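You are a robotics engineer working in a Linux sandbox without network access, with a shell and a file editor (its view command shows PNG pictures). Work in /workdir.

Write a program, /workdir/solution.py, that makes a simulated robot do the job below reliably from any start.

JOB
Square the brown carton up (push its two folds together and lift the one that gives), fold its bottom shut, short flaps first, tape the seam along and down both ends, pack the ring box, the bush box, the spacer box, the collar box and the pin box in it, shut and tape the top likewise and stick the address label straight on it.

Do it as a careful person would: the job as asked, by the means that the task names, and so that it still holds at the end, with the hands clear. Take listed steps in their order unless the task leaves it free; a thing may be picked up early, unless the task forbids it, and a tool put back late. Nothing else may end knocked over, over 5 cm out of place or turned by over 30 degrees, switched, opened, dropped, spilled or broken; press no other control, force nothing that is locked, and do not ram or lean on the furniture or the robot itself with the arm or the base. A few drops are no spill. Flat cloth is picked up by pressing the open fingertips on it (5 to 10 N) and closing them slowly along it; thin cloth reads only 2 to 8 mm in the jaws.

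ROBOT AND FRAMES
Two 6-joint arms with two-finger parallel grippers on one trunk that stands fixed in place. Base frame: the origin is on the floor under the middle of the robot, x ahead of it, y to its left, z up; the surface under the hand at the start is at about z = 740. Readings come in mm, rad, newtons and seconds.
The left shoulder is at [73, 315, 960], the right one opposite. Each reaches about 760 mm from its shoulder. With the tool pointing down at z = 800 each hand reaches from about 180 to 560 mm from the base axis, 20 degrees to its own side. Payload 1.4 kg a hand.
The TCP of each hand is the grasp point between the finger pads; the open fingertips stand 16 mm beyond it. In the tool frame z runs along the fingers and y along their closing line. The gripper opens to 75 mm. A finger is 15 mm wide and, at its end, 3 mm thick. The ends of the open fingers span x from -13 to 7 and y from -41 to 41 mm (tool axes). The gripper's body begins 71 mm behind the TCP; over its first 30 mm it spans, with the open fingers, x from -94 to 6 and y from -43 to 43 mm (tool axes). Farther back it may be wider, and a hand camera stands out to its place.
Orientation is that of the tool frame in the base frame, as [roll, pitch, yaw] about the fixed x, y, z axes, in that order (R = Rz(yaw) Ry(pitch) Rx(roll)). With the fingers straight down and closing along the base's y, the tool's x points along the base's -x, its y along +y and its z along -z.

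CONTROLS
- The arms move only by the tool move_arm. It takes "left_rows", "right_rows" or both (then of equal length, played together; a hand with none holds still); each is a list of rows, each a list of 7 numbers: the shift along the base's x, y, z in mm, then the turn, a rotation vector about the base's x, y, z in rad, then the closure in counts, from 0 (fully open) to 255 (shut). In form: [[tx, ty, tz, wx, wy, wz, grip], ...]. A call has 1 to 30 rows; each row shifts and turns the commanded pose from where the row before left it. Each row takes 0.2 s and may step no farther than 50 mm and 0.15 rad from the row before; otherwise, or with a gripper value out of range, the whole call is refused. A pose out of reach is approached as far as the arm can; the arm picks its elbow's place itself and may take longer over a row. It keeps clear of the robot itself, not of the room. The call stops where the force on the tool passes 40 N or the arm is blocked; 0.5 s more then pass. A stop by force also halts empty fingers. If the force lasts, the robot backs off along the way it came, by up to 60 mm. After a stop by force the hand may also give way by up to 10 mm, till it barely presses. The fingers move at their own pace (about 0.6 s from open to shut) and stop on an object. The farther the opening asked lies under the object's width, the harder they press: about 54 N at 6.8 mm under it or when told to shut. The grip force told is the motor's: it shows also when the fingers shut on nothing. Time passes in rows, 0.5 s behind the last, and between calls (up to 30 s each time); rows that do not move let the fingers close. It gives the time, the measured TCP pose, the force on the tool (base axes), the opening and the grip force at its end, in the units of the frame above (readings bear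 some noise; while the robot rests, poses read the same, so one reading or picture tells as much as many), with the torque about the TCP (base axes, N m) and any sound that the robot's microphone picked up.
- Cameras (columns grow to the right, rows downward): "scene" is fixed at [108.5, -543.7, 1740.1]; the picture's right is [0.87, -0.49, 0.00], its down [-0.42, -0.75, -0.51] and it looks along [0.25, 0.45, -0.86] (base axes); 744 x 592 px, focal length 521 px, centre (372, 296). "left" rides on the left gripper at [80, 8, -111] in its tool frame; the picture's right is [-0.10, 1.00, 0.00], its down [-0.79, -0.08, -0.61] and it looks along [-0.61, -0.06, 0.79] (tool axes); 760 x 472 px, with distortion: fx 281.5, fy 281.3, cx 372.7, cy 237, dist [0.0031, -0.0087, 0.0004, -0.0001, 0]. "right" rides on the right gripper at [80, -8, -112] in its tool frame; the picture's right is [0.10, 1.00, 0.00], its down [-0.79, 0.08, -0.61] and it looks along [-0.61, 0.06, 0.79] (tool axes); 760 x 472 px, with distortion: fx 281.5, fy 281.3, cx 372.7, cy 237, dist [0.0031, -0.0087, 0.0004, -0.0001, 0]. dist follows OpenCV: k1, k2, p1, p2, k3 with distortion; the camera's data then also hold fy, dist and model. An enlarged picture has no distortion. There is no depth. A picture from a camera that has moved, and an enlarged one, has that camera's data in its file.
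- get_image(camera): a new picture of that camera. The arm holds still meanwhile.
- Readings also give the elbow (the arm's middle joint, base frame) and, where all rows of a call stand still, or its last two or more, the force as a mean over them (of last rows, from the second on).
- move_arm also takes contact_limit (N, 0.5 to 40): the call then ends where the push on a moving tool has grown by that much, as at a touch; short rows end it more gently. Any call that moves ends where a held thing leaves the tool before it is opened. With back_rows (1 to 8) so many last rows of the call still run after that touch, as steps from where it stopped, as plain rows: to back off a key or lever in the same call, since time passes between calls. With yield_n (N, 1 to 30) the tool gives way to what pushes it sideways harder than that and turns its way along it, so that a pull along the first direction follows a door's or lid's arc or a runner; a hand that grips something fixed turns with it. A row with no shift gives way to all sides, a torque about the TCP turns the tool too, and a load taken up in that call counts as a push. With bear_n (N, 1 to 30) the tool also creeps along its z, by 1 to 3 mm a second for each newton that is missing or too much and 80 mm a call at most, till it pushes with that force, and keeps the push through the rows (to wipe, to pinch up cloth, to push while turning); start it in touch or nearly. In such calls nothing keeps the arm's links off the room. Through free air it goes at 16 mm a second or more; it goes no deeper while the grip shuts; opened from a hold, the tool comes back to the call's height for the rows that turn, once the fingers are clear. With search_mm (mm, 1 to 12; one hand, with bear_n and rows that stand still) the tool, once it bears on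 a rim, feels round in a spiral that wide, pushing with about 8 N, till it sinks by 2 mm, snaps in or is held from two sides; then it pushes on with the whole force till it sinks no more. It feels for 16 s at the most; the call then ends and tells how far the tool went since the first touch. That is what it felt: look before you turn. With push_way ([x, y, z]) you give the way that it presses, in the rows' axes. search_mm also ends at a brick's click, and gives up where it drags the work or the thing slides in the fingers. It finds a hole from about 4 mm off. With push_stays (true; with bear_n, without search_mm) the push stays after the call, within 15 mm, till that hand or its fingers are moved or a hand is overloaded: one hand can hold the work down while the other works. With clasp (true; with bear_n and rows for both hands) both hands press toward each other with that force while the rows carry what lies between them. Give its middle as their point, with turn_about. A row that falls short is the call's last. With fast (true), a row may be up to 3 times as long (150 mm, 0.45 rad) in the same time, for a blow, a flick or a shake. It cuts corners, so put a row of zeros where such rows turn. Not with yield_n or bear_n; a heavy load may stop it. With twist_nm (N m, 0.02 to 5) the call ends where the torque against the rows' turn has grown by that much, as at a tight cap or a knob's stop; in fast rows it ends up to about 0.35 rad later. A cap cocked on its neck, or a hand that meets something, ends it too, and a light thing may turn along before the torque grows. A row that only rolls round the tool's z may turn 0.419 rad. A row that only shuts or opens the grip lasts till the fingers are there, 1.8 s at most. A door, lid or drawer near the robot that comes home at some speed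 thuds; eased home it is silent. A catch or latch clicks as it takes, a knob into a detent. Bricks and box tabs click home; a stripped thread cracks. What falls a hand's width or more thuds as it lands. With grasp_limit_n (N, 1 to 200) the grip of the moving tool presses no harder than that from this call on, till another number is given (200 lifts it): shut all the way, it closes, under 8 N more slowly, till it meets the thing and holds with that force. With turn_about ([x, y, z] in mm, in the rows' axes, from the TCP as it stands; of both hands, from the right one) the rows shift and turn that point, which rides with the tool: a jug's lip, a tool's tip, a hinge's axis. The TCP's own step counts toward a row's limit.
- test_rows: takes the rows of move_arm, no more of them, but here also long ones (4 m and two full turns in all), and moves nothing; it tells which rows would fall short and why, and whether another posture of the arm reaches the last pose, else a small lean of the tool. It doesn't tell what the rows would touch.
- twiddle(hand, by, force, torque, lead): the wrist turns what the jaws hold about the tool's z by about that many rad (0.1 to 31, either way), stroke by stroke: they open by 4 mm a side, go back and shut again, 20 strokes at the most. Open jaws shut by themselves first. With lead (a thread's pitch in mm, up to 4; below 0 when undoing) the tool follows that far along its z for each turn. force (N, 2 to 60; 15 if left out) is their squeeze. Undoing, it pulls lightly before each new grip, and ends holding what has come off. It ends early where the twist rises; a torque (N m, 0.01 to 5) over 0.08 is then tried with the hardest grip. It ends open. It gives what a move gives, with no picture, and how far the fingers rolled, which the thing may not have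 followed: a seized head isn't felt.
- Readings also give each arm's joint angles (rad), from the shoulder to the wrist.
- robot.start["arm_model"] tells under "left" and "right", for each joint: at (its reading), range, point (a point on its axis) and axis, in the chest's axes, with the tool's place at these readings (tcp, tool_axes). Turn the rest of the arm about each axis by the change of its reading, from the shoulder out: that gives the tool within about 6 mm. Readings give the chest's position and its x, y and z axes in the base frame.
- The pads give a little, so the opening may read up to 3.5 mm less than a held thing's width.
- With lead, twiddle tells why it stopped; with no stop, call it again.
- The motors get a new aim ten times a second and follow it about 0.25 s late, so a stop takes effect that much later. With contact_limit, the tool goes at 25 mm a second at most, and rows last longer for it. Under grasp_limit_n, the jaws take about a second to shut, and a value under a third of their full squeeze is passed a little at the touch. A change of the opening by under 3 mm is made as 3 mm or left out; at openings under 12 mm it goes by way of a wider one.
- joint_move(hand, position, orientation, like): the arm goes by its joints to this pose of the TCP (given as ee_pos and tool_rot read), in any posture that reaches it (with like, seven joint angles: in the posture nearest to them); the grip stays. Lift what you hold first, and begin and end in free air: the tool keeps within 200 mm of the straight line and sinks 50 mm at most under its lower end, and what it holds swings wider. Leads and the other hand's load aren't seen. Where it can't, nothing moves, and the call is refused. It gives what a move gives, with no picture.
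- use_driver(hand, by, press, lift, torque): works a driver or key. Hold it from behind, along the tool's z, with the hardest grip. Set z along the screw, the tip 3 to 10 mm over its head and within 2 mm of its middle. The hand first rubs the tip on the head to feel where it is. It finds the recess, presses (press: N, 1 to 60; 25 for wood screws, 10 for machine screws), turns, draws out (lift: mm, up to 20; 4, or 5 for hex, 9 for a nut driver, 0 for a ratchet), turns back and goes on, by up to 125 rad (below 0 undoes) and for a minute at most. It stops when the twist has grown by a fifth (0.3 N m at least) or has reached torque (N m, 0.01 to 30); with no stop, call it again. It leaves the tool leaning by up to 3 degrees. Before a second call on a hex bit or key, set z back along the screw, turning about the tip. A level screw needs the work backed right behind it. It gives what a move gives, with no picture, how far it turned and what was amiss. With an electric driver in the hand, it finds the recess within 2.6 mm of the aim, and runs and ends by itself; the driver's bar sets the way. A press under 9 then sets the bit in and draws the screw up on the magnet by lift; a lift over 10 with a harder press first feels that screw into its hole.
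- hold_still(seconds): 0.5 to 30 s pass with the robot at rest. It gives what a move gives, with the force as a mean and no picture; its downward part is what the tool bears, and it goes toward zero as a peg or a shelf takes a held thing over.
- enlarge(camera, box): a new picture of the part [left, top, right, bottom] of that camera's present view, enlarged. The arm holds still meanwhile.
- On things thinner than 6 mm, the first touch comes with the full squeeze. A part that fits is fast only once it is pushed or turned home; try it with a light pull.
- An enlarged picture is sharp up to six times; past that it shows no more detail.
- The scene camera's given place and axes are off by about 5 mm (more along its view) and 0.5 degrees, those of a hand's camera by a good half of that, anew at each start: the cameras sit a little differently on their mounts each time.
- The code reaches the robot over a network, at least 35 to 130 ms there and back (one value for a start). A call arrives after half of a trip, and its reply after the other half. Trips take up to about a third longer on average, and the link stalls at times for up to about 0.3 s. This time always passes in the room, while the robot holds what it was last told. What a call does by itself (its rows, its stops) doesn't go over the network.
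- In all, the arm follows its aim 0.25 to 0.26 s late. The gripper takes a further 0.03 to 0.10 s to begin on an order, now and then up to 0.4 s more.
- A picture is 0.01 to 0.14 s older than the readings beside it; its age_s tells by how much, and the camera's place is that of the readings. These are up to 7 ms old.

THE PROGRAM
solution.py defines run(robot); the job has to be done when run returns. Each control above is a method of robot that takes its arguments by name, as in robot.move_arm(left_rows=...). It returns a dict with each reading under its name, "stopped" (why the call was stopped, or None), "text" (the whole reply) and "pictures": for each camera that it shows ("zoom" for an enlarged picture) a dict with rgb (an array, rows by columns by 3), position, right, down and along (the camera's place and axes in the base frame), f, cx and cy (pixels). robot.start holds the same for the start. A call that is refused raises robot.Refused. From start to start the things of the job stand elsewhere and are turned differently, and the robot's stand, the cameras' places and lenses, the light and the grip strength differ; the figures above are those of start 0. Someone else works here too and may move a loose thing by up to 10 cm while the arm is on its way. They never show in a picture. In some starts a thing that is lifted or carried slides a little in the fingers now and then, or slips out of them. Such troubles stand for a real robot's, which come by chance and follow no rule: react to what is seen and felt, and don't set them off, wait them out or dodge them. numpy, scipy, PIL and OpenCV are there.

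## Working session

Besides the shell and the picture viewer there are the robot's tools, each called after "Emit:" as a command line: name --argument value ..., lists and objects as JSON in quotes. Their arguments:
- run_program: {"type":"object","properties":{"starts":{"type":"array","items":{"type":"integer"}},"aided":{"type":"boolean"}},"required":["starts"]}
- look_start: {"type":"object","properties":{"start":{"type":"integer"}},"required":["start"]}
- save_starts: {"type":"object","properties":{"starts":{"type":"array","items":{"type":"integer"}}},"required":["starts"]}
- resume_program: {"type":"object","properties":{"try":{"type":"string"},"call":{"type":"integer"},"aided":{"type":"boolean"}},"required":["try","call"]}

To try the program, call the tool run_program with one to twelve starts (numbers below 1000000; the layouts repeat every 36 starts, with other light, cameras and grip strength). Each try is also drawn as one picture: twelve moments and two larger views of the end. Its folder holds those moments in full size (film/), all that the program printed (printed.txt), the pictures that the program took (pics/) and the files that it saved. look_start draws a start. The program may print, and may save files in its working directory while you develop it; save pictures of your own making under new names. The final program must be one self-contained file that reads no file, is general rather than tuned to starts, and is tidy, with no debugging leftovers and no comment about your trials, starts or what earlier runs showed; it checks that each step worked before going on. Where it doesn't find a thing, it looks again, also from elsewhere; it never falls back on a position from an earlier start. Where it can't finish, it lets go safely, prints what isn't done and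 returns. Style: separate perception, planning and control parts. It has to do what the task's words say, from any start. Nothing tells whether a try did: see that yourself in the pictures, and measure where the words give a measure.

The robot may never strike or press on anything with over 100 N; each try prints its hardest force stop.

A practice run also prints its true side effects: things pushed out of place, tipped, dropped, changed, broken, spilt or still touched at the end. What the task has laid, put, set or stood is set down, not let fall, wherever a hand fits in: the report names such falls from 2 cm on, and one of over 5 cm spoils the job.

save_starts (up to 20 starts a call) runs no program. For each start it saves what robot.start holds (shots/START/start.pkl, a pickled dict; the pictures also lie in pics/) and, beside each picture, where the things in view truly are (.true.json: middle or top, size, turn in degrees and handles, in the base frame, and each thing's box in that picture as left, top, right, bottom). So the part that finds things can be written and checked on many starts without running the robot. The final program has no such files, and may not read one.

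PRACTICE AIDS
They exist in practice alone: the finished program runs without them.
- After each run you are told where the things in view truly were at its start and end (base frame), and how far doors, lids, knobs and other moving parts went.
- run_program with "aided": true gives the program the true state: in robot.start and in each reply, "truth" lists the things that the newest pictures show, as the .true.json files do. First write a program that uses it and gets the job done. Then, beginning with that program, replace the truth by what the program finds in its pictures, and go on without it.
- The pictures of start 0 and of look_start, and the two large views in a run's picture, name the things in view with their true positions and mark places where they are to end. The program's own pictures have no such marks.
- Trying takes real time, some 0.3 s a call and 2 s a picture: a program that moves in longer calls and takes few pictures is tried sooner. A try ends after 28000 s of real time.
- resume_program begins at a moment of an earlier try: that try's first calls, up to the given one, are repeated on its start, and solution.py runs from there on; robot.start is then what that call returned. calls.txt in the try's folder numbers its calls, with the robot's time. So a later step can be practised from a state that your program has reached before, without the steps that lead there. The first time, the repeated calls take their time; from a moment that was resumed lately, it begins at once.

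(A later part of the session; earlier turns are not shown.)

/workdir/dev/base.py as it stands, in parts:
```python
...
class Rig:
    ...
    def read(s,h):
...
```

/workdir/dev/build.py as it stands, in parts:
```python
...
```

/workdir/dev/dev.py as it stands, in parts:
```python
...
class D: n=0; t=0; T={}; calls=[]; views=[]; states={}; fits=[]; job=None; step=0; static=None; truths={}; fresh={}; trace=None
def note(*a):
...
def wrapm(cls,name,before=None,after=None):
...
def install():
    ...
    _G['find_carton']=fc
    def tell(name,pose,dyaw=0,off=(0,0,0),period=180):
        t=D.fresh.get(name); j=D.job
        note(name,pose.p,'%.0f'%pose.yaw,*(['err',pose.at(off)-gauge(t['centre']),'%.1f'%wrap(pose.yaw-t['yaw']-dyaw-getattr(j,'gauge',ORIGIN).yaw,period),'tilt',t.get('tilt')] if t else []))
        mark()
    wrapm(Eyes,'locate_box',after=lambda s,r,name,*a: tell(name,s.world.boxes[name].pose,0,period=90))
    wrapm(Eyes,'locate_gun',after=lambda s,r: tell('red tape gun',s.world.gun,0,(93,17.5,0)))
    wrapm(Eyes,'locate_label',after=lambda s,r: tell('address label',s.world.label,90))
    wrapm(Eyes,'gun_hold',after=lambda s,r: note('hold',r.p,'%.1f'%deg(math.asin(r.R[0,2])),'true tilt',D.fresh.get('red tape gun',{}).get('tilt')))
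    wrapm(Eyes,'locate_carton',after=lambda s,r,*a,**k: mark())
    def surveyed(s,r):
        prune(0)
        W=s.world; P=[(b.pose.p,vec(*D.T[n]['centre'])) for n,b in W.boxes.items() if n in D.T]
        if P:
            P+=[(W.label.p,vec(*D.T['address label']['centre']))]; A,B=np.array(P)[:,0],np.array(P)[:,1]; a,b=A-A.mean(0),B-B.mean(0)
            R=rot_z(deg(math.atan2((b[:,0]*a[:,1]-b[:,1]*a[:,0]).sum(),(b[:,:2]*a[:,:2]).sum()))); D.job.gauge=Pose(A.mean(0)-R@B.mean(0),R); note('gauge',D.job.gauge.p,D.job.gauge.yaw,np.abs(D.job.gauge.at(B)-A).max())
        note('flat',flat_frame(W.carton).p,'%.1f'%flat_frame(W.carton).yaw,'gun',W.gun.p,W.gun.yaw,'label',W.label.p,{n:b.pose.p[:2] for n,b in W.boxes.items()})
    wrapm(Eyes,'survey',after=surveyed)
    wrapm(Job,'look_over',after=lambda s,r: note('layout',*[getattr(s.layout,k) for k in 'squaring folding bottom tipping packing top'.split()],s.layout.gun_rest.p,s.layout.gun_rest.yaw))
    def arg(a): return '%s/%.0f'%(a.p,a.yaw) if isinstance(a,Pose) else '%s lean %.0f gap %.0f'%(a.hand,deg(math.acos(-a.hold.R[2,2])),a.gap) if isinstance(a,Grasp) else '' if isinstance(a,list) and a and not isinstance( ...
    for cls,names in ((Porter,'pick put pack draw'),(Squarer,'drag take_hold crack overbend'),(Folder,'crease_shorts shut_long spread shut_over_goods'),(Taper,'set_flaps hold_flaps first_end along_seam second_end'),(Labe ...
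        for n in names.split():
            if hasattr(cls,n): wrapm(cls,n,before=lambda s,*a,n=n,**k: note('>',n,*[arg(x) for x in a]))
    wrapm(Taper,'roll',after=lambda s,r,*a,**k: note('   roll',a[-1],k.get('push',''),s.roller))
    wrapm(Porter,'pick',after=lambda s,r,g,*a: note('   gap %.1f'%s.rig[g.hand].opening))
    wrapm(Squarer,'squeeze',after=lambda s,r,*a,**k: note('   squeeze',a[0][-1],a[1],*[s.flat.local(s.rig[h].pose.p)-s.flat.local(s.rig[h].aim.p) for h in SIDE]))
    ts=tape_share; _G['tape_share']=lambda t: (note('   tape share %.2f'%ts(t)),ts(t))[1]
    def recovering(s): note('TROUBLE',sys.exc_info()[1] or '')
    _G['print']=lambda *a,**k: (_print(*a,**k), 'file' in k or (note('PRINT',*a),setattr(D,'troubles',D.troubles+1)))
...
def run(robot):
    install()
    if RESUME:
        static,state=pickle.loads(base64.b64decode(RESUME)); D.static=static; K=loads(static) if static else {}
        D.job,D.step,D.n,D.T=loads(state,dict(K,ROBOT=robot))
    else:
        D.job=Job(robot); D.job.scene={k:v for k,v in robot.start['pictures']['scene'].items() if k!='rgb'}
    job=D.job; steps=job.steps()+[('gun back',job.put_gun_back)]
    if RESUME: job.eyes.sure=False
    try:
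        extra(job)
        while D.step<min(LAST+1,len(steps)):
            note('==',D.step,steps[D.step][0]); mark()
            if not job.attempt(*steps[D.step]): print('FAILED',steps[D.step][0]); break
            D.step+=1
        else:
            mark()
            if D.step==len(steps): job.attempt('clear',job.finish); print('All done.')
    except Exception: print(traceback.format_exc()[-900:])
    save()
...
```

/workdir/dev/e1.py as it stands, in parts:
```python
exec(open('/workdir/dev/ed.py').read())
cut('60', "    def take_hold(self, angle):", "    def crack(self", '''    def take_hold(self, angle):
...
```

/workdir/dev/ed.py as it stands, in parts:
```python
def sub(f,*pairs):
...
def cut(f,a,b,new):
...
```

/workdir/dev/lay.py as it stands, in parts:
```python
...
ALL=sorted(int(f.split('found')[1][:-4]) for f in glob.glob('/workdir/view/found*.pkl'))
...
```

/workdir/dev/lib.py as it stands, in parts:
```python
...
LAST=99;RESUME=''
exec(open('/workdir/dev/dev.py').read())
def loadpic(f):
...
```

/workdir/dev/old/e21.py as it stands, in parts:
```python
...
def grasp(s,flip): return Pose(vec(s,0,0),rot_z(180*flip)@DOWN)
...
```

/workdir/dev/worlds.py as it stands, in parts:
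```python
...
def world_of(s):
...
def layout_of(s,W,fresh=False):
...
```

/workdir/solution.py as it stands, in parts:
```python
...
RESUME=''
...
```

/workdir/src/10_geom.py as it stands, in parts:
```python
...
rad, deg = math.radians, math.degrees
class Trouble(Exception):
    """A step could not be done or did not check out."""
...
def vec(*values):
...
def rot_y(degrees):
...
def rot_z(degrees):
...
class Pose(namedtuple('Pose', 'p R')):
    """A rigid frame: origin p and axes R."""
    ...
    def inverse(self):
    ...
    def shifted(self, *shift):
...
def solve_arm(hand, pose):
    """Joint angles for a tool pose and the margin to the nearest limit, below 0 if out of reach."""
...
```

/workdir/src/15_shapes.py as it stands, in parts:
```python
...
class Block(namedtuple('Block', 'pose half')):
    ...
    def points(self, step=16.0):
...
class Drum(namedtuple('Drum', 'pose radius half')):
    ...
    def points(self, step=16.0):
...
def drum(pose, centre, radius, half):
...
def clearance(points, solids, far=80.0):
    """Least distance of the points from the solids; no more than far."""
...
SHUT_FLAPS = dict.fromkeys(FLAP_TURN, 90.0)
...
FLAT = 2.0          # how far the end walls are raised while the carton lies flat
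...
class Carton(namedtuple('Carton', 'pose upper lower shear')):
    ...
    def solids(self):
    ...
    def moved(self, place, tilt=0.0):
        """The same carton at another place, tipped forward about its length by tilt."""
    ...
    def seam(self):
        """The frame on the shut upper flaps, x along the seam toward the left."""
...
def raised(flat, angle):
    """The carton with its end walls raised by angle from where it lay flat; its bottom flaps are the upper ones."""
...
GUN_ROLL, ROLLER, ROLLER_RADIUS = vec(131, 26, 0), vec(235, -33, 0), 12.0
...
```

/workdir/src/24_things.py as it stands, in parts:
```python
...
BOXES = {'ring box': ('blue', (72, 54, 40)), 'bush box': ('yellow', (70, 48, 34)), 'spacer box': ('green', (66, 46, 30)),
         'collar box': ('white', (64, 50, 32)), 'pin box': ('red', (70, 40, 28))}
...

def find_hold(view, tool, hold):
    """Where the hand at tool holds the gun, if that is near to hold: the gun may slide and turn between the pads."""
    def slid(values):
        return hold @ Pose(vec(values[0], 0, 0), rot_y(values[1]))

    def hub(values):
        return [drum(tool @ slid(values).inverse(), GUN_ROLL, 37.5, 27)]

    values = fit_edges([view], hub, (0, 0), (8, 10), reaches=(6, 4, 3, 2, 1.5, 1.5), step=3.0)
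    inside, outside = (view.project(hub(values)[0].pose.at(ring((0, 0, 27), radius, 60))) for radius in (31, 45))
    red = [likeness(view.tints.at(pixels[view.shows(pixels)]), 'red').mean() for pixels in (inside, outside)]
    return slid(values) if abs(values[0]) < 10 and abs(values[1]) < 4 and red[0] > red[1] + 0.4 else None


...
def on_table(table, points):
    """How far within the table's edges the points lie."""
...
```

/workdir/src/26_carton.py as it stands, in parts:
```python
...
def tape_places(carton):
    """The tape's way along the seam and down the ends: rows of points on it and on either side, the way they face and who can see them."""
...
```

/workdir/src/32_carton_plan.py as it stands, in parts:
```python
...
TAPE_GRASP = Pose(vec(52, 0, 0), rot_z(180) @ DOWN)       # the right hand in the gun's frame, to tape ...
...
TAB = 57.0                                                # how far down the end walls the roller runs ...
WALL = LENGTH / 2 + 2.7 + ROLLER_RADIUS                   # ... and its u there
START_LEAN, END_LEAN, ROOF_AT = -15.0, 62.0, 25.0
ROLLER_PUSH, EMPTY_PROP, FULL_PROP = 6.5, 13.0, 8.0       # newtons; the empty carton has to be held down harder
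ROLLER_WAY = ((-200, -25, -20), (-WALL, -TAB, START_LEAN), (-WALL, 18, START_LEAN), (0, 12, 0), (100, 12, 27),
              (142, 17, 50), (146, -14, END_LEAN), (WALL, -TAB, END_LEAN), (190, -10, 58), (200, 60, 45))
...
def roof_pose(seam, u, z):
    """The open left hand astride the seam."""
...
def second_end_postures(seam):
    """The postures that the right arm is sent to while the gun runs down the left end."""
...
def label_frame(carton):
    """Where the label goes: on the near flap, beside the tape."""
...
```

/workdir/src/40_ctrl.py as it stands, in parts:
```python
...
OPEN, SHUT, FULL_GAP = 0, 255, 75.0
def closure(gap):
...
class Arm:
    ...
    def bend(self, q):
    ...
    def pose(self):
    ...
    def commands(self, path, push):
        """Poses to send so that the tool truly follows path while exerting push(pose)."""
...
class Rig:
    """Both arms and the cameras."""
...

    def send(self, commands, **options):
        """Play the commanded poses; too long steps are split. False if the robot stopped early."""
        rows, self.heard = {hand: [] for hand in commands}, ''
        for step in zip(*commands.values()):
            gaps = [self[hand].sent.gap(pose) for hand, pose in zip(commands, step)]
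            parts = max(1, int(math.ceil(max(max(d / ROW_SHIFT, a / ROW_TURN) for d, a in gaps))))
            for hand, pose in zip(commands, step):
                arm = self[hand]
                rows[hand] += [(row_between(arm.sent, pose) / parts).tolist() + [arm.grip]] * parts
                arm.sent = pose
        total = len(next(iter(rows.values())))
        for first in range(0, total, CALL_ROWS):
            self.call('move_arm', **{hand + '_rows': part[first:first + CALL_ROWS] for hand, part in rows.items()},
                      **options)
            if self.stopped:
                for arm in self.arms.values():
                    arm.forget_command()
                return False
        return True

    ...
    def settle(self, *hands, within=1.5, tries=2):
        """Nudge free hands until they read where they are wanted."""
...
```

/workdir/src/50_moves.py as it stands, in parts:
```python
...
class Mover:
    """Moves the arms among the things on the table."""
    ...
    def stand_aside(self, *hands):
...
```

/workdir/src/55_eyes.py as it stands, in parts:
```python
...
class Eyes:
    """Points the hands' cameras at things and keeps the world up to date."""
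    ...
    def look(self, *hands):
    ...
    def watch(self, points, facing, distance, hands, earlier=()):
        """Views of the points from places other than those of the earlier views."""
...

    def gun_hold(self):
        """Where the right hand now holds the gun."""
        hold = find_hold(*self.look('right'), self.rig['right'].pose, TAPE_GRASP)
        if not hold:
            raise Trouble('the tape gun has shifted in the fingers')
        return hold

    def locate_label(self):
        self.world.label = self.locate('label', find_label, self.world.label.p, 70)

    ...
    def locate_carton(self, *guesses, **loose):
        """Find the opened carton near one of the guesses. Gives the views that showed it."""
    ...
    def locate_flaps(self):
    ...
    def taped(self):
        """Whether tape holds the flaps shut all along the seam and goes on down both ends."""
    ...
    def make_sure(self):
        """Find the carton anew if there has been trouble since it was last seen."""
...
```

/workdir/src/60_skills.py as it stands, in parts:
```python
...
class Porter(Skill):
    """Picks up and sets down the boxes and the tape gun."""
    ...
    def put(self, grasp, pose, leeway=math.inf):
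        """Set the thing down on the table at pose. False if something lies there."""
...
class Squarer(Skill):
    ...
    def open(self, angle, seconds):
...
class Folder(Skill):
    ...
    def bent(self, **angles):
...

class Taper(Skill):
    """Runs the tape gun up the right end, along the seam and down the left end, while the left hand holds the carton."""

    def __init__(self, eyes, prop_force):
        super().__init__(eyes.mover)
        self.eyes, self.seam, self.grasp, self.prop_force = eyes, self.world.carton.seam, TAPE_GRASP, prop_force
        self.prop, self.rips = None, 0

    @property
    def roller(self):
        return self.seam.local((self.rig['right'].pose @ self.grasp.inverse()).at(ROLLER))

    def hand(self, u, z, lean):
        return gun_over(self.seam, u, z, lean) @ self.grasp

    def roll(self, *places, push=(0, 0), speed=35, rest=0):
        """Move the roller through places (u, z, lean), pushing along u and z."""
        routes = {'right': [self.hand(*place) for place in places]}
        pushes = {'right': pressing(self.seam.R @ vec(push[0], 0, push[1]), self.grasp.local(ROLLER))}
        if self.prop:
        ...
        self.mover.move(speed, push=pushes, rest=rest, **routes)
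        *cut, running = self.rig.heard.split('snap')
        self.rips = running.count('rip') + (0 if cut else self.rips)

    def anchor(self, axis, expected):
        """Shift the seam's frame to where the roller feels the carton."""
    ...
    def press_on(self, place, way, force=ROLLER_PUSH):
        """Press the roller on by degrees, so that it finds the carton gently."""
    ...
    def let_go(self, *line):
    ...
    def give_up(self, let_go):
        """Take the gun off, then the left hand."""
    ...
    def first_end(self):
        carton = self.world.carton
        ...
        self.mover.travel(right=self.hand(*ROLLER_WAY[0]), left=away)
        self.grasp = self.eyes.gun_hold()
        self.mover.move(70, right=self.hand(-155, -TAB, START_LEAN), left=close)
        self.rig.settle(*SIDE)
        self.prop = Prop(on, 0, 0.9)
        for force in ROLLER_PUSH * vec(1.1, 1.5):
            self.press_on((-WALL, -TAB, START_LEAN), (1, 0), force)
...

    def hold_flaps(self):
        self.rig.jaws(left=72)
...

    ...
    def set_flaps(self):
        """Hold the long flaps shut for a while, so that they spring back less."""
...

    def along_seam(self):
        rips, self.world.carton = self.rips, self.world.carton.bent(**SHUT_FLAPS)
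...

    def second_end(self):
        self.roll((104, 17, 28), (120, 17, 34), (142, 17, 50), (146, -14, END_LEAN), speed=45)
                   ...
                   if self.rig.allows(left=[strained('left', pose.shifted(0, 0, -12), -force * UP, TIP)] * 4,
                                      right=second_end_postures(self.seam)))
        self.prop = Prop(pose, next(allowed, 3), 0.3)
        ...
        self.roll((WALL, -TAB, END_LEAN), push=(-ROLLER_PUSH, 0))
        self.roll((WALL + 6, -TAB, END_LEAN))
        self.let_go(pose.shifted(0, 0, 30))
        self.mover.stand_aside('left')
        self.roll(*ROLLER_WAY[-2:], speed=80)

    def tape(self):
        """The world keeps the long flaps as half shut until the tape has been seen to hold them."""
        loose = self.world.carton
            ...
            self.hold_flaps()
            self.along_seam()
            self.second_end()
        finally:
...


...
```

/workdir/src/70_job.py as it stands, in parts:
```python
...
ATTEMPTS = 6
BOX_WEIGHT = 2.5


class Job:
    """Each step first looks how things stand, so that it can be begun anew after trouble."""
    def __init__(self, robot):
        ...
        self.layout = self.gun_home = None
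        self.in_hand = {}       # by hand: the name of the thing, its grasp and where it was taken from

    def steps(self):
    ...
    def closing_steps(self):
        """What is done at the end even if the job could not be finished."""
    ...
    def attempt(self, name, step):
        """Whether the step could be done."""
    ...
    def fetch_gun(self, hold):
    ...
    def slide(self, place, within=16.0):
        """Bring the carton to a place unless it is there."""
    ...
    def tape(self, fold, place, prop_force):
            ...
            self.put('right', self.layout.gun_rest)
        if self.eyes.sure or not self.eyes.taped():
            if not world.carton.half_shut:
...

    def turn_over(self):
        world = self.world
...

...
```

```bash
cd /workdir; python3 - <<'E'
exec(open('dev/ed.py').read())
sub('40',"        rows, self.heard = {hand: [] for hand in commands}, ''\n","        rows = {hand: [] for hand in commands}\n",
"    def send(self, commands, **options):",'''    def listen(self):
        """What has been heard since the last listening."""
        heard, self.heard = self.heard, ''
        return heard

    def send(self, commands, **options):''')
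cut('60','class Taper(Skill):','    @property\n    def roller','''class Taper(Skill):
    """Runs the tape gun up the right end, along the seam and down the left end, while the left hand holds the carton.

    The tape is heard to rip as it comes off the roll, and to snap where the strip ends."""

    def __init__(self, eyes, prop_force, aside):
        super().__init__(eyes.mover)
        self.eyes, self.seam, self.prop_force = eyes, self.world.carton.seam, prop_force
        self.grasp, self.prop = TAPE_GRASP.shifted(0, 0, aside), None

''')
sub('60','''        *cut, running = self.rig.heard.split('snap')
        self.rips = running.count('rip') + (0 if cut else self.rips)
''','''
    def step_aside(self, distance, place):
        """Move the roller across the seam, to a place off the card."""
        self.grasp = self.grasp.shifted(0, 0, distance)
        self.roll(place, speed=60)
        self.rig.settle('right')
''',
"        self.grasp = self.eyes.gun_hold()\n","        self.eyes.check_gun_hold()\n")
cut('60',"        for force in ROLLER_PUSH * vec(1.1, 1.5):","    def hold_flaps",'''        for shift in (-8, 16, -8):
            self.press_on((-WALL, -TAB, START_LEAN), (1, 0), 1.1 * ROLLER_PUSH)
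            self.rig.listen()
            self.roll((-WALL + 3, -8, START_LEAN), push=(1.1 * ROLLER_PUSH, 0))
            self.anchor(0, -WALL)
            self.roll((-WALL - 3, -8, START_LEAN))
            if 'rip' in self.rig.listen().split('snap')[-1]:
                return self.let_go(away)
            self.roll((-WALL - 12, -12, START_LEAN), speed=60)
            self.step_aside(shift, (-WALL - 12, -TAB, START_LEAN))
        self.give_up(lambda: self.let_go(away))

''')
cut('60',"    def along_seam(self):","    def second_end",'''    def round_corner(self):
        over = (-100, 20, START_LEAN)
        self.world.carton = self.world.carton.bent(**SHUT_FLAPS)
        self.roll((-WALL, 18, START_LEAN), over, speed=50)
        self.rig.settle('right')
        for shift in (-6, 12, -6):
            self.press_on((-101, SEAM_AIM, -12), (0, -1))
            if self.rig.heard:
                break
            self.roll(over, speed=60)
            self.step_aside(shift, over)
        self.roll((-40, SEAM_AIM, -10), push=(0.5, -ROLLER_PUSH))
        heard = self.rig.listen()
        if 'snap' in heard or 'rip' not in heard:
            self.give_up(self.let_flaps_go)

    def along_seam(self):
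        self.let_go(roof_pose(self.seam, 6, 12), roof_pose(self.seam, 40, 45))
        self.rig['left'].grip = closure(10)
        self.mover.stand_aside('left')
        self.roll((0, SEAM_AIM, 0), (60, SEAM_AIM, 15), (100, SEAM_AIM, 27), push=(0.5, -ROLLER_PUSH), speed=45)
        if abs(self.roller[2] - ROLLER_RADIUS) < 12:
            self.anchor(2, ROLLER_RADIUS)

''')
sub('60',"right=second_end_postures(self.seam)))","right=second_end_postures(self.seam.shifted(-10 * self.seam.R[:, 0]))))",
'''        self.roll((WALL + 6, -TAB, END_LEAN))
''','''        heard = self.rig.listen()
        self.roll((WALL + 6, -TAB, END_LEAN))
''',
'''        self.roll(*ROLLER_WAY[-2:], speed=80)
''','''        self.roll(*ROLLER_WAY[-2:], speed=80)
        if 'snap' in heard:
            raise Trouble('the tape snapped on the way')
''',
"            self.along_seam()\n","            self.round_corner()\n            self.along_seam()\n")
sub('32',"START_LEAN, END_LEAN, ROOF_AT = -15.0, 62.0, 25.0\n","SEAM_AIM = ROLLER_RADIUS - 8                              # the roller's z is aimed this low, so that it never hovers\nSTART_LEAN, END_LEAN, ROOF_AT = -15.0, 62.0, 25.0\n")
cut('55',"    def gun_hold(self):","    def locate_label",'''    def check_gun_hold(self):
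        if not still_held(*self.look('right'), self.rig['right'].pose, TAPE_GRASP):
            raise Trouble('the tape gun has shifted in the fingers')

''')
sub('24','''def find_hold(view, tool, hold):
    """Where the hand at tool holds the gun, if that is near to hold: the gun may slide and turn between the pads."""
    def slid(values):
        return hold @ Pose(vec(values[0], 0, 0), rot_y(values[1]))

    def hub(values):
        return [drum(tool @ slid(values).inverse(), GUN_ROLL, 37.5, 27)]
''','''def still_held(view, tool, hold):
    """Whether the hand at tool still has the gun near to hold: the gun may slide and turn between the pads."""
    def hub(values):
        return [drum(tool @ (hold @ Pose(vec(values[0], 0, 0), rot_y(values[1]))).inverse(), GUN_ROLL, 37.5, 27)]
''',"    return slid(values) if abs(values[0]) < 10 and abs(values[1]) < 4 and red[0] > red[1] + 0.4 else None","    return abs(values[0]) < 10 and abs(values[1]) < 6 and red[0] > red[1] + 0.4")
cut('70',"        if self.eyes.sure or not self.eyes.taped():","    def turn_over",'''        if not self.strip_laid:
            self.eyes.make_sure()
            if not world.carton.half_shut:
                fold()
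            self.slide(place)
            taper = Taper(self.eyes, prop_force, ROLLER_OFFSETS[self.passes % len(ROLLER_OFFSETS)])
            taper.set_flaps()
            self.fetch_gun(TAPE_GRASP)
            self.passes += 1
            taper.tape()
            self.strip_laid = True
            self.put('right', self.layout.gun_rest)
        whole, self.strip_laid = self.eyes.taped(), False
        if not whole:
            raise Trouble('the tape is not whole')
        world.carton, self.passes = world.carton.bent(**SHUT_FLAPS), 0

''')
sub('70',"BOX_WEIGHT = 2.5\n","BOX_WEIGHT = 2.5\nROLLER_OFFSETS = (-2, -6, 3)        # across the seam, from one pass of the tape gun to the next\n",
"        self.in_hand = {}","        self.passes, self.strip_laid = 0, False     # of the tape gun, at the seam that is being taped\n        self.in_hand = {}")
sub('dev/dev.py',"""    wrapm(Eyes,'gun_hold',after=lambda s,r: note('hold',r.p,'%.1f'%deg(math.asin(r.R[0,2])),'true tilt',D.fresh.get('red tape gun',{}).get('tilt')))""",
"""    wrapm(Eyes,'check_gun_hold',after=lambda s,r: note('hold [52 0 0] 0 true tilt',D.fresh.get('red tape gun',{}).get('tilt')))""",
"set_flaps hold_flaps first_end along_seam second_end","set_flaps step_aside first_end round_corner second_end",
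"    if RESUME: job.eyes.sure=False\n","    if RESUME: job.eyes.sure=False; job.__dict__.setdefault('passes',0); job.__dict__.setdefault('strip_laid',False)\n")
E
sed -n '/def second_end/,/^class Labeller/p' src/60_skills.py; grep -n "def half_shut" -A6 src/*.py; sed -n 126,172p src/55_eyes.py
```

```text
    def second_end(self):
        self.roll((104, 17, 28), (120, 17, 34), (142, 17, 50), (146, -14, END_LEAN), speed=45)
        self.rig.settle('right')
        pose, _ = best_prop(self.seam, self.prop_force)
        self.mover.travel(left=pose.shifted(0, 0, 25))
        allowed = (force for force in self.prop_force * vec(1, 0.75, 0.5)
                   if self.rig.allows(left=[strained('left', pose.shifted(0, 0, -12), -force * UP, TIP)] * 4,
                                      right=second_end_postures(self.seam.shifted(-10 * self.seam.R[:, 0]))))
        self.prop = Prop(pose, next(allowed, 3), 0.3)
        self.roll((138, -14, END_LEAN), rest=1)
        self.press_on((WALL, -14, END_LEAN), (-1, 0))
        self.roll((WALL, -TAB, END_LEAN), push=(-ROLLER_PUSH, 0))
        heard = self.rig.listen()
        self.roll((WALL + 6, -TAB, END_LEAN))
        self.let_go(pose.shifted(0, 0, 30))
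        self.mover.stand_aside('left')
        self.roll(*ROLLER_WAY[-2:], speed=80)
        if 'snap' in heard:
            raise Trouble('the tape snapped on the way')

    def tape(self):
        """The world keeps the long flaps as half shut until the tape has been seen to hold them."""
        loose = self.world.carton
        try:
            self.first_end()
            self.hold_flaps()
            self.round_corner()
            self.along_seam()
            self.second_end()
        finally:
            self.world.carton = loose


class Labeller(Skill):
src/15_shapes.py:212:    def half_shut(self):
src/15_shapes.py-213-        return min(self.upper[name] for name in SIDES) >= HALF_SHUT
src/15_shapes.py-214-
src/15_shapes.py-215-    @property
src/15_shapes.py-216-    def rim(self):
src/15_shapes.py-217-        """The frame at the hinges of the upper short flaps."""
src/15_shapes.py-218-        return Pose(self.pose.at(0, 0, DEPTH / 2 - CARD), self.pose.R)
        guesses = guesses or [world.carton]
        points = np.vstack([panel.corners[:4] for name, panel in world.carton.panels().items() for _ in range(1 + 2 * ('upper' in name))])
        middle = world.carton.pose.p
        facing = (points - middle) / np.linalg.norm(points - middle, axis=1, keepdims=True) + 0.7 * UP
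        for attempt in range(3):
            views += self.watch(points + 0.06 * (points - middle), facing, 410, self.free_hands(), views)
            carton, fit = find_carton(views, guesses, loose, world.solids('carton'))
            if fit > 0.78 - 0.08 * attempt:
                world.carton, self.sure = carton, True
                self.check_boxes(views)
                return views
            if not attempt:
                guesses = [guess.moved(guess.place + shift) for guess in guesses[::1 + len(guesses) // 4]
                           for shift in product((0, -50, 50), (0, -50, 50), (0, -20, 20))]
        raise Trouble('the carton is not as expected')

    def locate_lying(self):
        """Find the carton as it lies, anywhere from flat to past square."""
        flat = flat_frame(self.world.carton)
        self.locate_carton(*[raised(flat, angle) for angle in np.arange(FLAT, 120, 8)], shear=10)

    def locate_flaps(self):
        carton = self.world.carton
        others = [carton.bent(near=angle, far=angle) for angle in (50, 90) if carton.upper['near'] > HALF_SHUT]
        return self.locate_carton(carton, *others, shear=3, **dict.fromkeys(FLAP_TURN, 16))

    def tints_at(self, points, facing, hand, views):
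        """The tints of points on a face; where the views do not show it, the hand looks at it."""
        more = []
        while face_tints(views + more, points, facing) is None:
            if len(more) == 3:
                raise Trouble('the carton cannot be seen well')
            more += self.watch(points.reshape(-1, 3), facing, 280, [hand], more)
        return face_tints(views + more, points, facing)

    def taped(self):
        """Whether tape holds the flaps shut all along the seam and goes on down both ends."""
        views = self.locate_flaps()
        return (min(self.world.carton.upper[name] for name in SIDES) > 62
                and all(tape_share(self.tints_at(*place, views)) > 0.8 for place in tape_places(self.world.carton)))

    def make_sure(self):
        """Find the carton anew if there has been trouble since it was last seen."""
        if not self.sure:
            self.locate_flaps()

    def check_boxes(self, views):
```

```bash
cd /workdir; python3 - <<'E'
exec(open('dev/ed.py').read())
sub('60',"            if self.rig.heard:\n","            if 'rip' in self.rig.heard:\n")
E
sed -n 1,125p src/55_eyes.py; cat dev/room.py; cat dev/lay.py; cat src/28_world.py
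```

```text
# =============================================================================
# Control: looking at things
# =============================================================================

SURVEY = ((35, 7, 84, 76, 86, -18), (30, -14, 129, 9, 114, -64), (21, -10, 103, 49, 81, -11), (10, 5, 135, -35, 75, 100),
          (-7, 18, 82, 74, 122, 98), (2, 11, 72, 75, 91, 2), (2, -2, 100, 80, 90, -2), (4, 23, 70, 78, 58, -77),
          (-8, 33, 59, 71, 83, -58), (-20, 2, 130, -15, 55, -100), (-45, 20, 68, 74, 75, -97), (-46, 6, 100, 70, 45, -64),
          (-29, 11, 76, 73, 85, -14), (-38, 3, 96, 78, 90, -20), (-39, -16, 125, 27, 43, 41))     # postures over the table
SEARCH_SPOTS = [vec(x, y, TABLE + 20) for x in (330, 540) for y in (-480, -250, 0, 250, 480)]


class Eyes:
    """Points the hands' cameras at things and keeps the world up to date."""

    def __init__(self, mover):
        self.mover, self.rig, self.world = mover, mover.rig, mover.world
        self.lenses, self.usual = {}, {}        # each hand's camera, and the table's tint in its pictures
        self.sure = False                       # whether the carton is as the world has it

    def survey(self):
        """Look over the whole table, learn the arms' faults from the pictures and find everything."""
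        rig, world, views = self.rig, self.world, []
        for left, right in zip(SURVEY, SURVEY[::-1]):
            self.mover.travel(left=tool_pose('left', vec(*left)), right=tool_pose('right', vec(*right)))
            views += rig.look(*SIDE)
        faults, sights = calibrate(views)
        for hand in SIDE:
            rig[hand].correct(faults[hand])
            own = [view for view in views if view.hand == hand]
            self.lenses[hand], self.usual[hand] = Lens(own[0].mount, own[0].f), table_tint(own)
        for i, view in enumerate(views):
            other = views[i ^ 1]
            view.arms = arm_solids(other.hand, other.read + faults[other.hand][:6], other.gap)
            balance(view, self.usual[view.hand])
        world.carton = self.search('flat carton', find_flat, views)
        world.label = self.search('label', find_label, views)
        world.gun = self.search('tape gun', find_gun, views)
        feeder = feeder_solids(world.label)
        boxes = {name: find_box(views, name, hiders=feeder) for name in BOXES}
        world.boxes = {name: box for name, box in boxes.items() if box}
        known = [solid for solids in world.things().values() for solid in solids]
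        world.table = find_table(views, known)
        world.clutter = [find_relief(views, sights, world.table, known)]
        for name in BOXES.keys() - world.boxes.keys():
            world.boxes[name] = self.search(name, lambda views: find_box(views, name, hiders=world.solids()))

    def look(self, *hands):
        views = self.rig.look(*hands)
        for view in views:
            view.arms = body_solids(self.rig[OTHER[view.hand]].body)
            balance(view, self.usual[view.hand])
        return views

    def watch(self, points, facing, distance, hands, earlier=()):
        """Views of the points from places other than those of the earlier views."""
        rig, goals, shunned = self.rig, {}, [view.pose.p for view in earlier]
        bodies = {hand: rig[hand].body for hand in SIDE}
        for hand in hands:
            solids = self.world.solids() + (body_solids(bodies[OTHER[hand]]) if OTHER[hand] in goals or len(hands) == 1 else [])
            goals[hand] = lookout(bodies[hand], self.lenses[hand], points, facing, solids, distance, shunned)
            bodies[hand] = bodies[hand]._replace(q=solve_arm(hand, goals[hand])[0])
            shunned.append((goals[hand] @ self.lenses[hand].mount).p)
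        self.mover.travel(**goals)
        return self.look(*hands)

    def free_hands(self):
        return [hand for hand in SIDE if not self.rig[hand].carried]

    def watch_spot(self, spot, reach=70.0, earlier=()):
        """A view from above of the place round a spot."""
        hands = sorted(self.free_hands(), key=lambda hand: -SIDE[hand] * spot[1])[:1]
        return self.watch(spot + patch((-reach, -reach), (reach, reach), reach / 2), UP, 210 + reach, hands, earlier)

    def search(self, name, find, views=(), near=None):
        """What find makes of the views, or else of more views from all over the table."""
        thing, views = views and find(views), []
        for spot in sorted(SEARCH_SPOTS, key=lambda spot: -spot[1] if near is None else norm(spot - near)):
            if thing:
                break
            views += self.watch_spot(spot, 110)
            thing = find(views[-3:])
        if not thing:
            raise Trouble('the %s is not to be seen' % name)
        return thing

    def locate(self, name, find, spot, reach, views=()):
        """What find(views, region) makes of the place where a thing was last seen, or else of the whole table."""
        region = region_around(spot, 130)
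        thing, views = views and find(views, region), []
        while not thing and len(views) < 3:
            views += self.watch_spot(spot, reach, views)
            thing = find(views, region)
        return thing or self.search(name, lambda views: find(views, BENCH), views, spot)

    def locate_box(self, name, views=()):
        world = self.world
        before, hiders = world.boxes[name].pose, world.solids(name)
        box = self.locate(name, lambda views, region: find_box(views, name, region, hiders), before.p, 70, views)
        world.boxes[name] = box._replace(pose=flat_pose(*box.pose.p[:2], before.yaw + wrap(box.pose.yaw - before.yaw, 180), box.pose.p[2]))

    def locate_gun(self):
        self.world.gun = self.locate('tape gun', find_gun, self.world.gun.at(90, 10, 0), 100)

    def check_gun_hold(self):
        if not still_held(*self.look('right'), self.rig['right'].pose, TAPE_GRASP):
            raise Trouble('the tape gun has shifted in the fingers')

    def locate_label(self):
        self.world.label = self.locate('label', find_label, self.world.label.p, 70)

    def label_left_behind(self):
        """Whether the left hand, just off the feeder, still sees the label on it."""
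        return colour_at(self.look('left'), self.world.label.at(patch((-20, -30), (50, 30))), 'white').mean() > 0.5

    def stuck_label(self):
        """The label's frame on the carton, or None."""
        views = self.locate_carton()
        carton = self.world.carton
        return find_stuck_label(views, carton) or find_stuck_label(self.watch_spot(carton.seam.p, 90, views), carton)

    def locate_carton(self, *guesses, **loose):
        """Find the opened carton near one of the guesses. Gives the views that showed it."""
        world, views = self.world, []
exec(open('/workdir/dev/lay.py').read().split("if __name__")[0])
# offline: make room and pack by plan only
def sim(s,seed=0):
    W=world_of(s); W.carton=raised(W.flat,FLAT); L=layout_of(s,W); j=Job.__new__(Job); j.world,j.layout,j.in_hand=W,L,{}; log=[]
    if seed:
        d=np.random.default_rng(seed+100*s); n=list(BOXES)[d.integers(4)]
        while True:
            a=d.uniform(0,360); b=W.boxes[n]._replace(pose=W.boxes[n].pose.shifted(rot_z(a)@vec(d.uniform(50,90),0,0)))
            if clearance(b.points(),W.solids(n))>5 and on_table(W.table,b.points()).min()>10: W.boxes[n]=b; break
    def reach_box(name,plan):
        g,goal=plan(W.boxes[name]); log.append('%s%s>%.0f,%.0f'%(name[0],'' if g.width else ' DRAW lean %.0f by %.0f'%(deg(math.acos(-g.hold.R[2,2])),norm(goal.p-W.boxes[name].pose.p)),*goal.p[:2])); W.boxes[name]=W.boxes[name]._replace(pose=goal); return g,goal
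    class N:
        def __getattr__(s,k): return lambda *a,**k: None
    j.reach_box=reach_box; j.porter=j.eyes=N(); j.pick_box=j.put=lambda *a: None
    def mg(goal): log.append('gun %.0f'%sweep((),hand_points(54),right=[W.gun@CARRY_GRASP]).room(W.solids('gun'))); W.gun=goal; W.gun=goal
    j.move_gun=mg; t=time.time()
    try:
        j.make_room(); W.carton=L.open_carton; log.append('|')
        for n in SLOTS:
            j.make_packable(n,W.carton,points_of(W.carton.solids())); g,_,w=best_packing(n,W.boxes[n],W.carton,W.solids('carton',n))
            log.append('%s:%s'%(n[0],'%.0f'%w)); W.remove(n)
    except Trouble as e: log.append('TROUBLE %s'%e)
    print(s,seed,' '.join(log),'%.0fs'%(time.time()-t),flush=True)
if __name__=='__main__':
    for s in ALL[int(sys.argv[1])::2]:
        for seed in map(int,sys.argv[2:]): sim(s,seed)
exec(open('/workdir/dev/worlds.py').read())
ALL=sorted(int(f.split('found')[1][:-4]) for f in glob.glob('/workdir/view/found*.pkl'))
if __name__=='__main__':
    k=int(sys.argv[1])
    for s in ALL[k::2]:
        W=world_of(s); W.carton=raised(W.flat,FLAT); t=time.time()
        try: L=layout_of(s,W,True); print(s,*[getattr(L,k) for k in 'squaring folding bottom tipping packing top'.split()],L.gun_rest.p[:2],'%.0f'%L.gun_rest.yaw,'%.0fs'%(time.time()-t),flush=True)
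        except Trouble as e: print(s,e)


class World:
    """What is known of the things on the table. A thing in a hand or in the carton is not listed."""

    def __init__(self):
        self.clutter = [block(ORIGIN, (170, -900, 700), (1000, 900, 880)), block(ORIGIN, (630, -700, 700), (1000, 700, 1030))]
        self.table = self.label = self.gun = self.carton = None
        self.boxes = {}

    def things(self):
        things = {name: [box] for name, box in self.boxes.items()}
        for name, thing, shape in (('feeder', self.label, feeder_solids), ('gun', self.gun, gun_solids),
                                   ('carton', self.carton, Carton.solids)):
            if thing:
                things[name] = shape(thing)
        return things

    def remove(self, name):
        if name == 'gun':
            self.gun = None
        else:
            del self.boxes[name]

    def solids(self, *left_out):
        return STAND + self.clutter + [solid for name, solids in self.things().items() if name not in left_out for solid in solids]

    def fixtures(self):
        """What is never to be moved."""
        return self.solids('gun', 'carton', *BOXES)
```

```bash
cd /workdir; cat dev/worlds.py; cat > dev/mock.py <<'E'
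exec(open('/workdir/dev/lay.py').read().split("if __name__")[0])
# offline: the whole job with perfect arms and stubbed eyes.  mock.py PART SEED [layouts]
from types import SimpleNamespace as NS
import copy
BASE=Run('093_start9').job(62)
class Ref(Exception): pass
def send(s,commands,**o):
    for h,c in commands.items():
        a=s[h]; a.sent=c[-1]; q,m=solve_arm(h,a.aim); a.read=q-a.fault[:6]-a.bend(q); a.opening=FULL_GAP*(1-a.grip/SHUT)
        if m<-0.5: M.log.append('REACH %s %.1f in %s'%(h,m,[f.name for f in traceback.extract_stack()[-7:-2]]))
    M.t+=0.5+0.2*len(c); s.heard+='rip'; return True
Rig.send=send
Rig.call=lambda s,name,**a: {'text':'every row is in reach'}
Rig.home=lambda s,h: setattr(s[h],'homed',True)
Eyes.look=lambda s,*H: [NS(hand=h,pose=s.rig[h].pose@s.lenses[h].mount) for h in H]
class M: pass
def find_carton(views,guesses,loose,hiders=()):
    c=guesses[0]; return c.moved(c.place+M.d.normal(size=3)*(3,3,1.2)),0.95
Eyes.locate_lying=lambda s: s.locate_carton()
Eyes.check_boxes=lambda s,v: None
def find_box(views,name,*a,**k):
    W=M.W; b=W.boxes[name]
    if name==M.jump and M.d.random()<0.5:
        M.jump=None
        for _ in range(200):
            c=b._replace(pose=b.pose.shifted(rot_z(M.d.uniform(0,360))@vec(M.d.uniform(50,90),0,0)))
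            if clearance(c.points(),W.solids(name))>5 and on_table(W.table,c.points()).min()>10: return c
    return b
find_gun=lambda *a: M.W.gun
find_label=lambda *a: M.W.label
still_held=shows_in=lambda *a: True
Eyes.label_left_behind=lambda s: False
find_stuck_label=lambda v,c: label_frame(c)
def taped(s):
    s.world.carton=s.world.carton.bent(**SHUT_FLAPS); V=s.locate_flaps(); p,f,h=tape_places(s.world.carton)[2]; s.watch(p.reshape(-1,3),f,280,[h]); return True
Eyes.taped=taped
Porter.holds=lambda s,g: True
def mock(s,seed):
    W=world_of(s); W.carton=raised(W.flat,FLAT); L=layout_of(s,W); j=Job.__new__(Job); j.__dict__.update(BASE.__dict__,passes=0,strip_laid=False)
    rig=Rig.__new__(Rig); rig.robot=NS(Refused=Ref); rig.arms=copy.deepcopy(BASE.rig.arms); rig.stopped=None; rig.heard=''
    j.rig,j.world,j.layout,j.in_hand,j.gun_home=rig,W,L,{},W.gun; j.mover=Mover(rig,W); j.eyes,j.porter=Eyes(j.mover),Porter(j.mover); j.eyes.lenses=BASE.eyes.lenses
    M.W,M.log,M.t,M.d=W,[],0,np.random.default_rng(100*s+seed); M.jump=seed and list(BOXES)[M.d.integers(5)]; t=time.process_time(); times=[]
    global print
    pr=print; print=lambda *a,**k: M.log.append(' '.join(map(str,a)))
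    try:
        for name,step in j.steps()[1:]+j.closing_steps():
            t0=time.process_time()
            if not j.attempt(name,step): M.log.append('FAILED'); break
            times.append(round(time.process_time()-t0))
    except Exception: M.log.append(traceback.format_exc()[-700:])
    print=pr; print(s,seed,'moves %.0f cpu %.0f'%(M.t,time.process_time()-t),times,M.log,flush=True)
if __name__=='__main__':
    for s in [int(a) for a in sys.argv[3:]] or ALL[int(sys.argv[1])::2]: mock(s,int(sys.argv[2]))
E
export OMP_NUM_THREADS=1; (timeout 280 python3 dev/mock.py 0 0 9 & timeout 280 python3 dev/mock.py 0 1 2 ; wait) 2>&1 | cut -c1-1200
```

```text
exec(open('/workdir/dev/surv.py').read())
def world_of(s):
    R=unplain(pickle.load(open('/workdir/view/found%d.pkl'%s,'rb'))); T,H=pickle.load(open('/workdir/view/relief%d.pkl'%s,'rb')); W=World()
    W.table=Block(*unplain(T)); W.clutter=[Relief(vec(100,-760,TABLE),8.0,H)]; W.label,W.gun,W.flat=R['F'],R['G'],R['K']
    W.boxes={n:Block(R[n],vec(*BOXES[n][1])/2) for n in BOXES if R[n]}; return W
def layout_of(s,W,fresh=False):
    f='/workdir/view/layout%d.pkl'%s
    if fresh or not os.path.exists(f): pickle.dump(Layout(W),open(f,'wb'))
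    return pickle.load(open(f,'rb'))
9 0 moves 767 cpu 31 [3, 2, 3, 6, 4, 1, 1, 1, 1, 1, 1, 5, 1, 1, 0] []
2 1 moves 827 cpu 33 [7, 2, 3, 4, 3, 1, 2, 1, 1, 1, 1, 4, 1, 1, 0] []
```

```bash
cd /workdir; export OMP_NUM_THREADS=1; python3 dev/build.py 14 - && rm -rf /tmp/snap && mkdir /tmp/snap && cp -r src /tmp/snap/ && (for k in 0 1; do nohup sh -c "python3 dev/mock.py $k 0; python3 dev/mock.py $k 1; python3 dev/mock.py $k 2" > view/mock$k.txt 2>&1 & done); sleep 2
```

```text
(no output)
```

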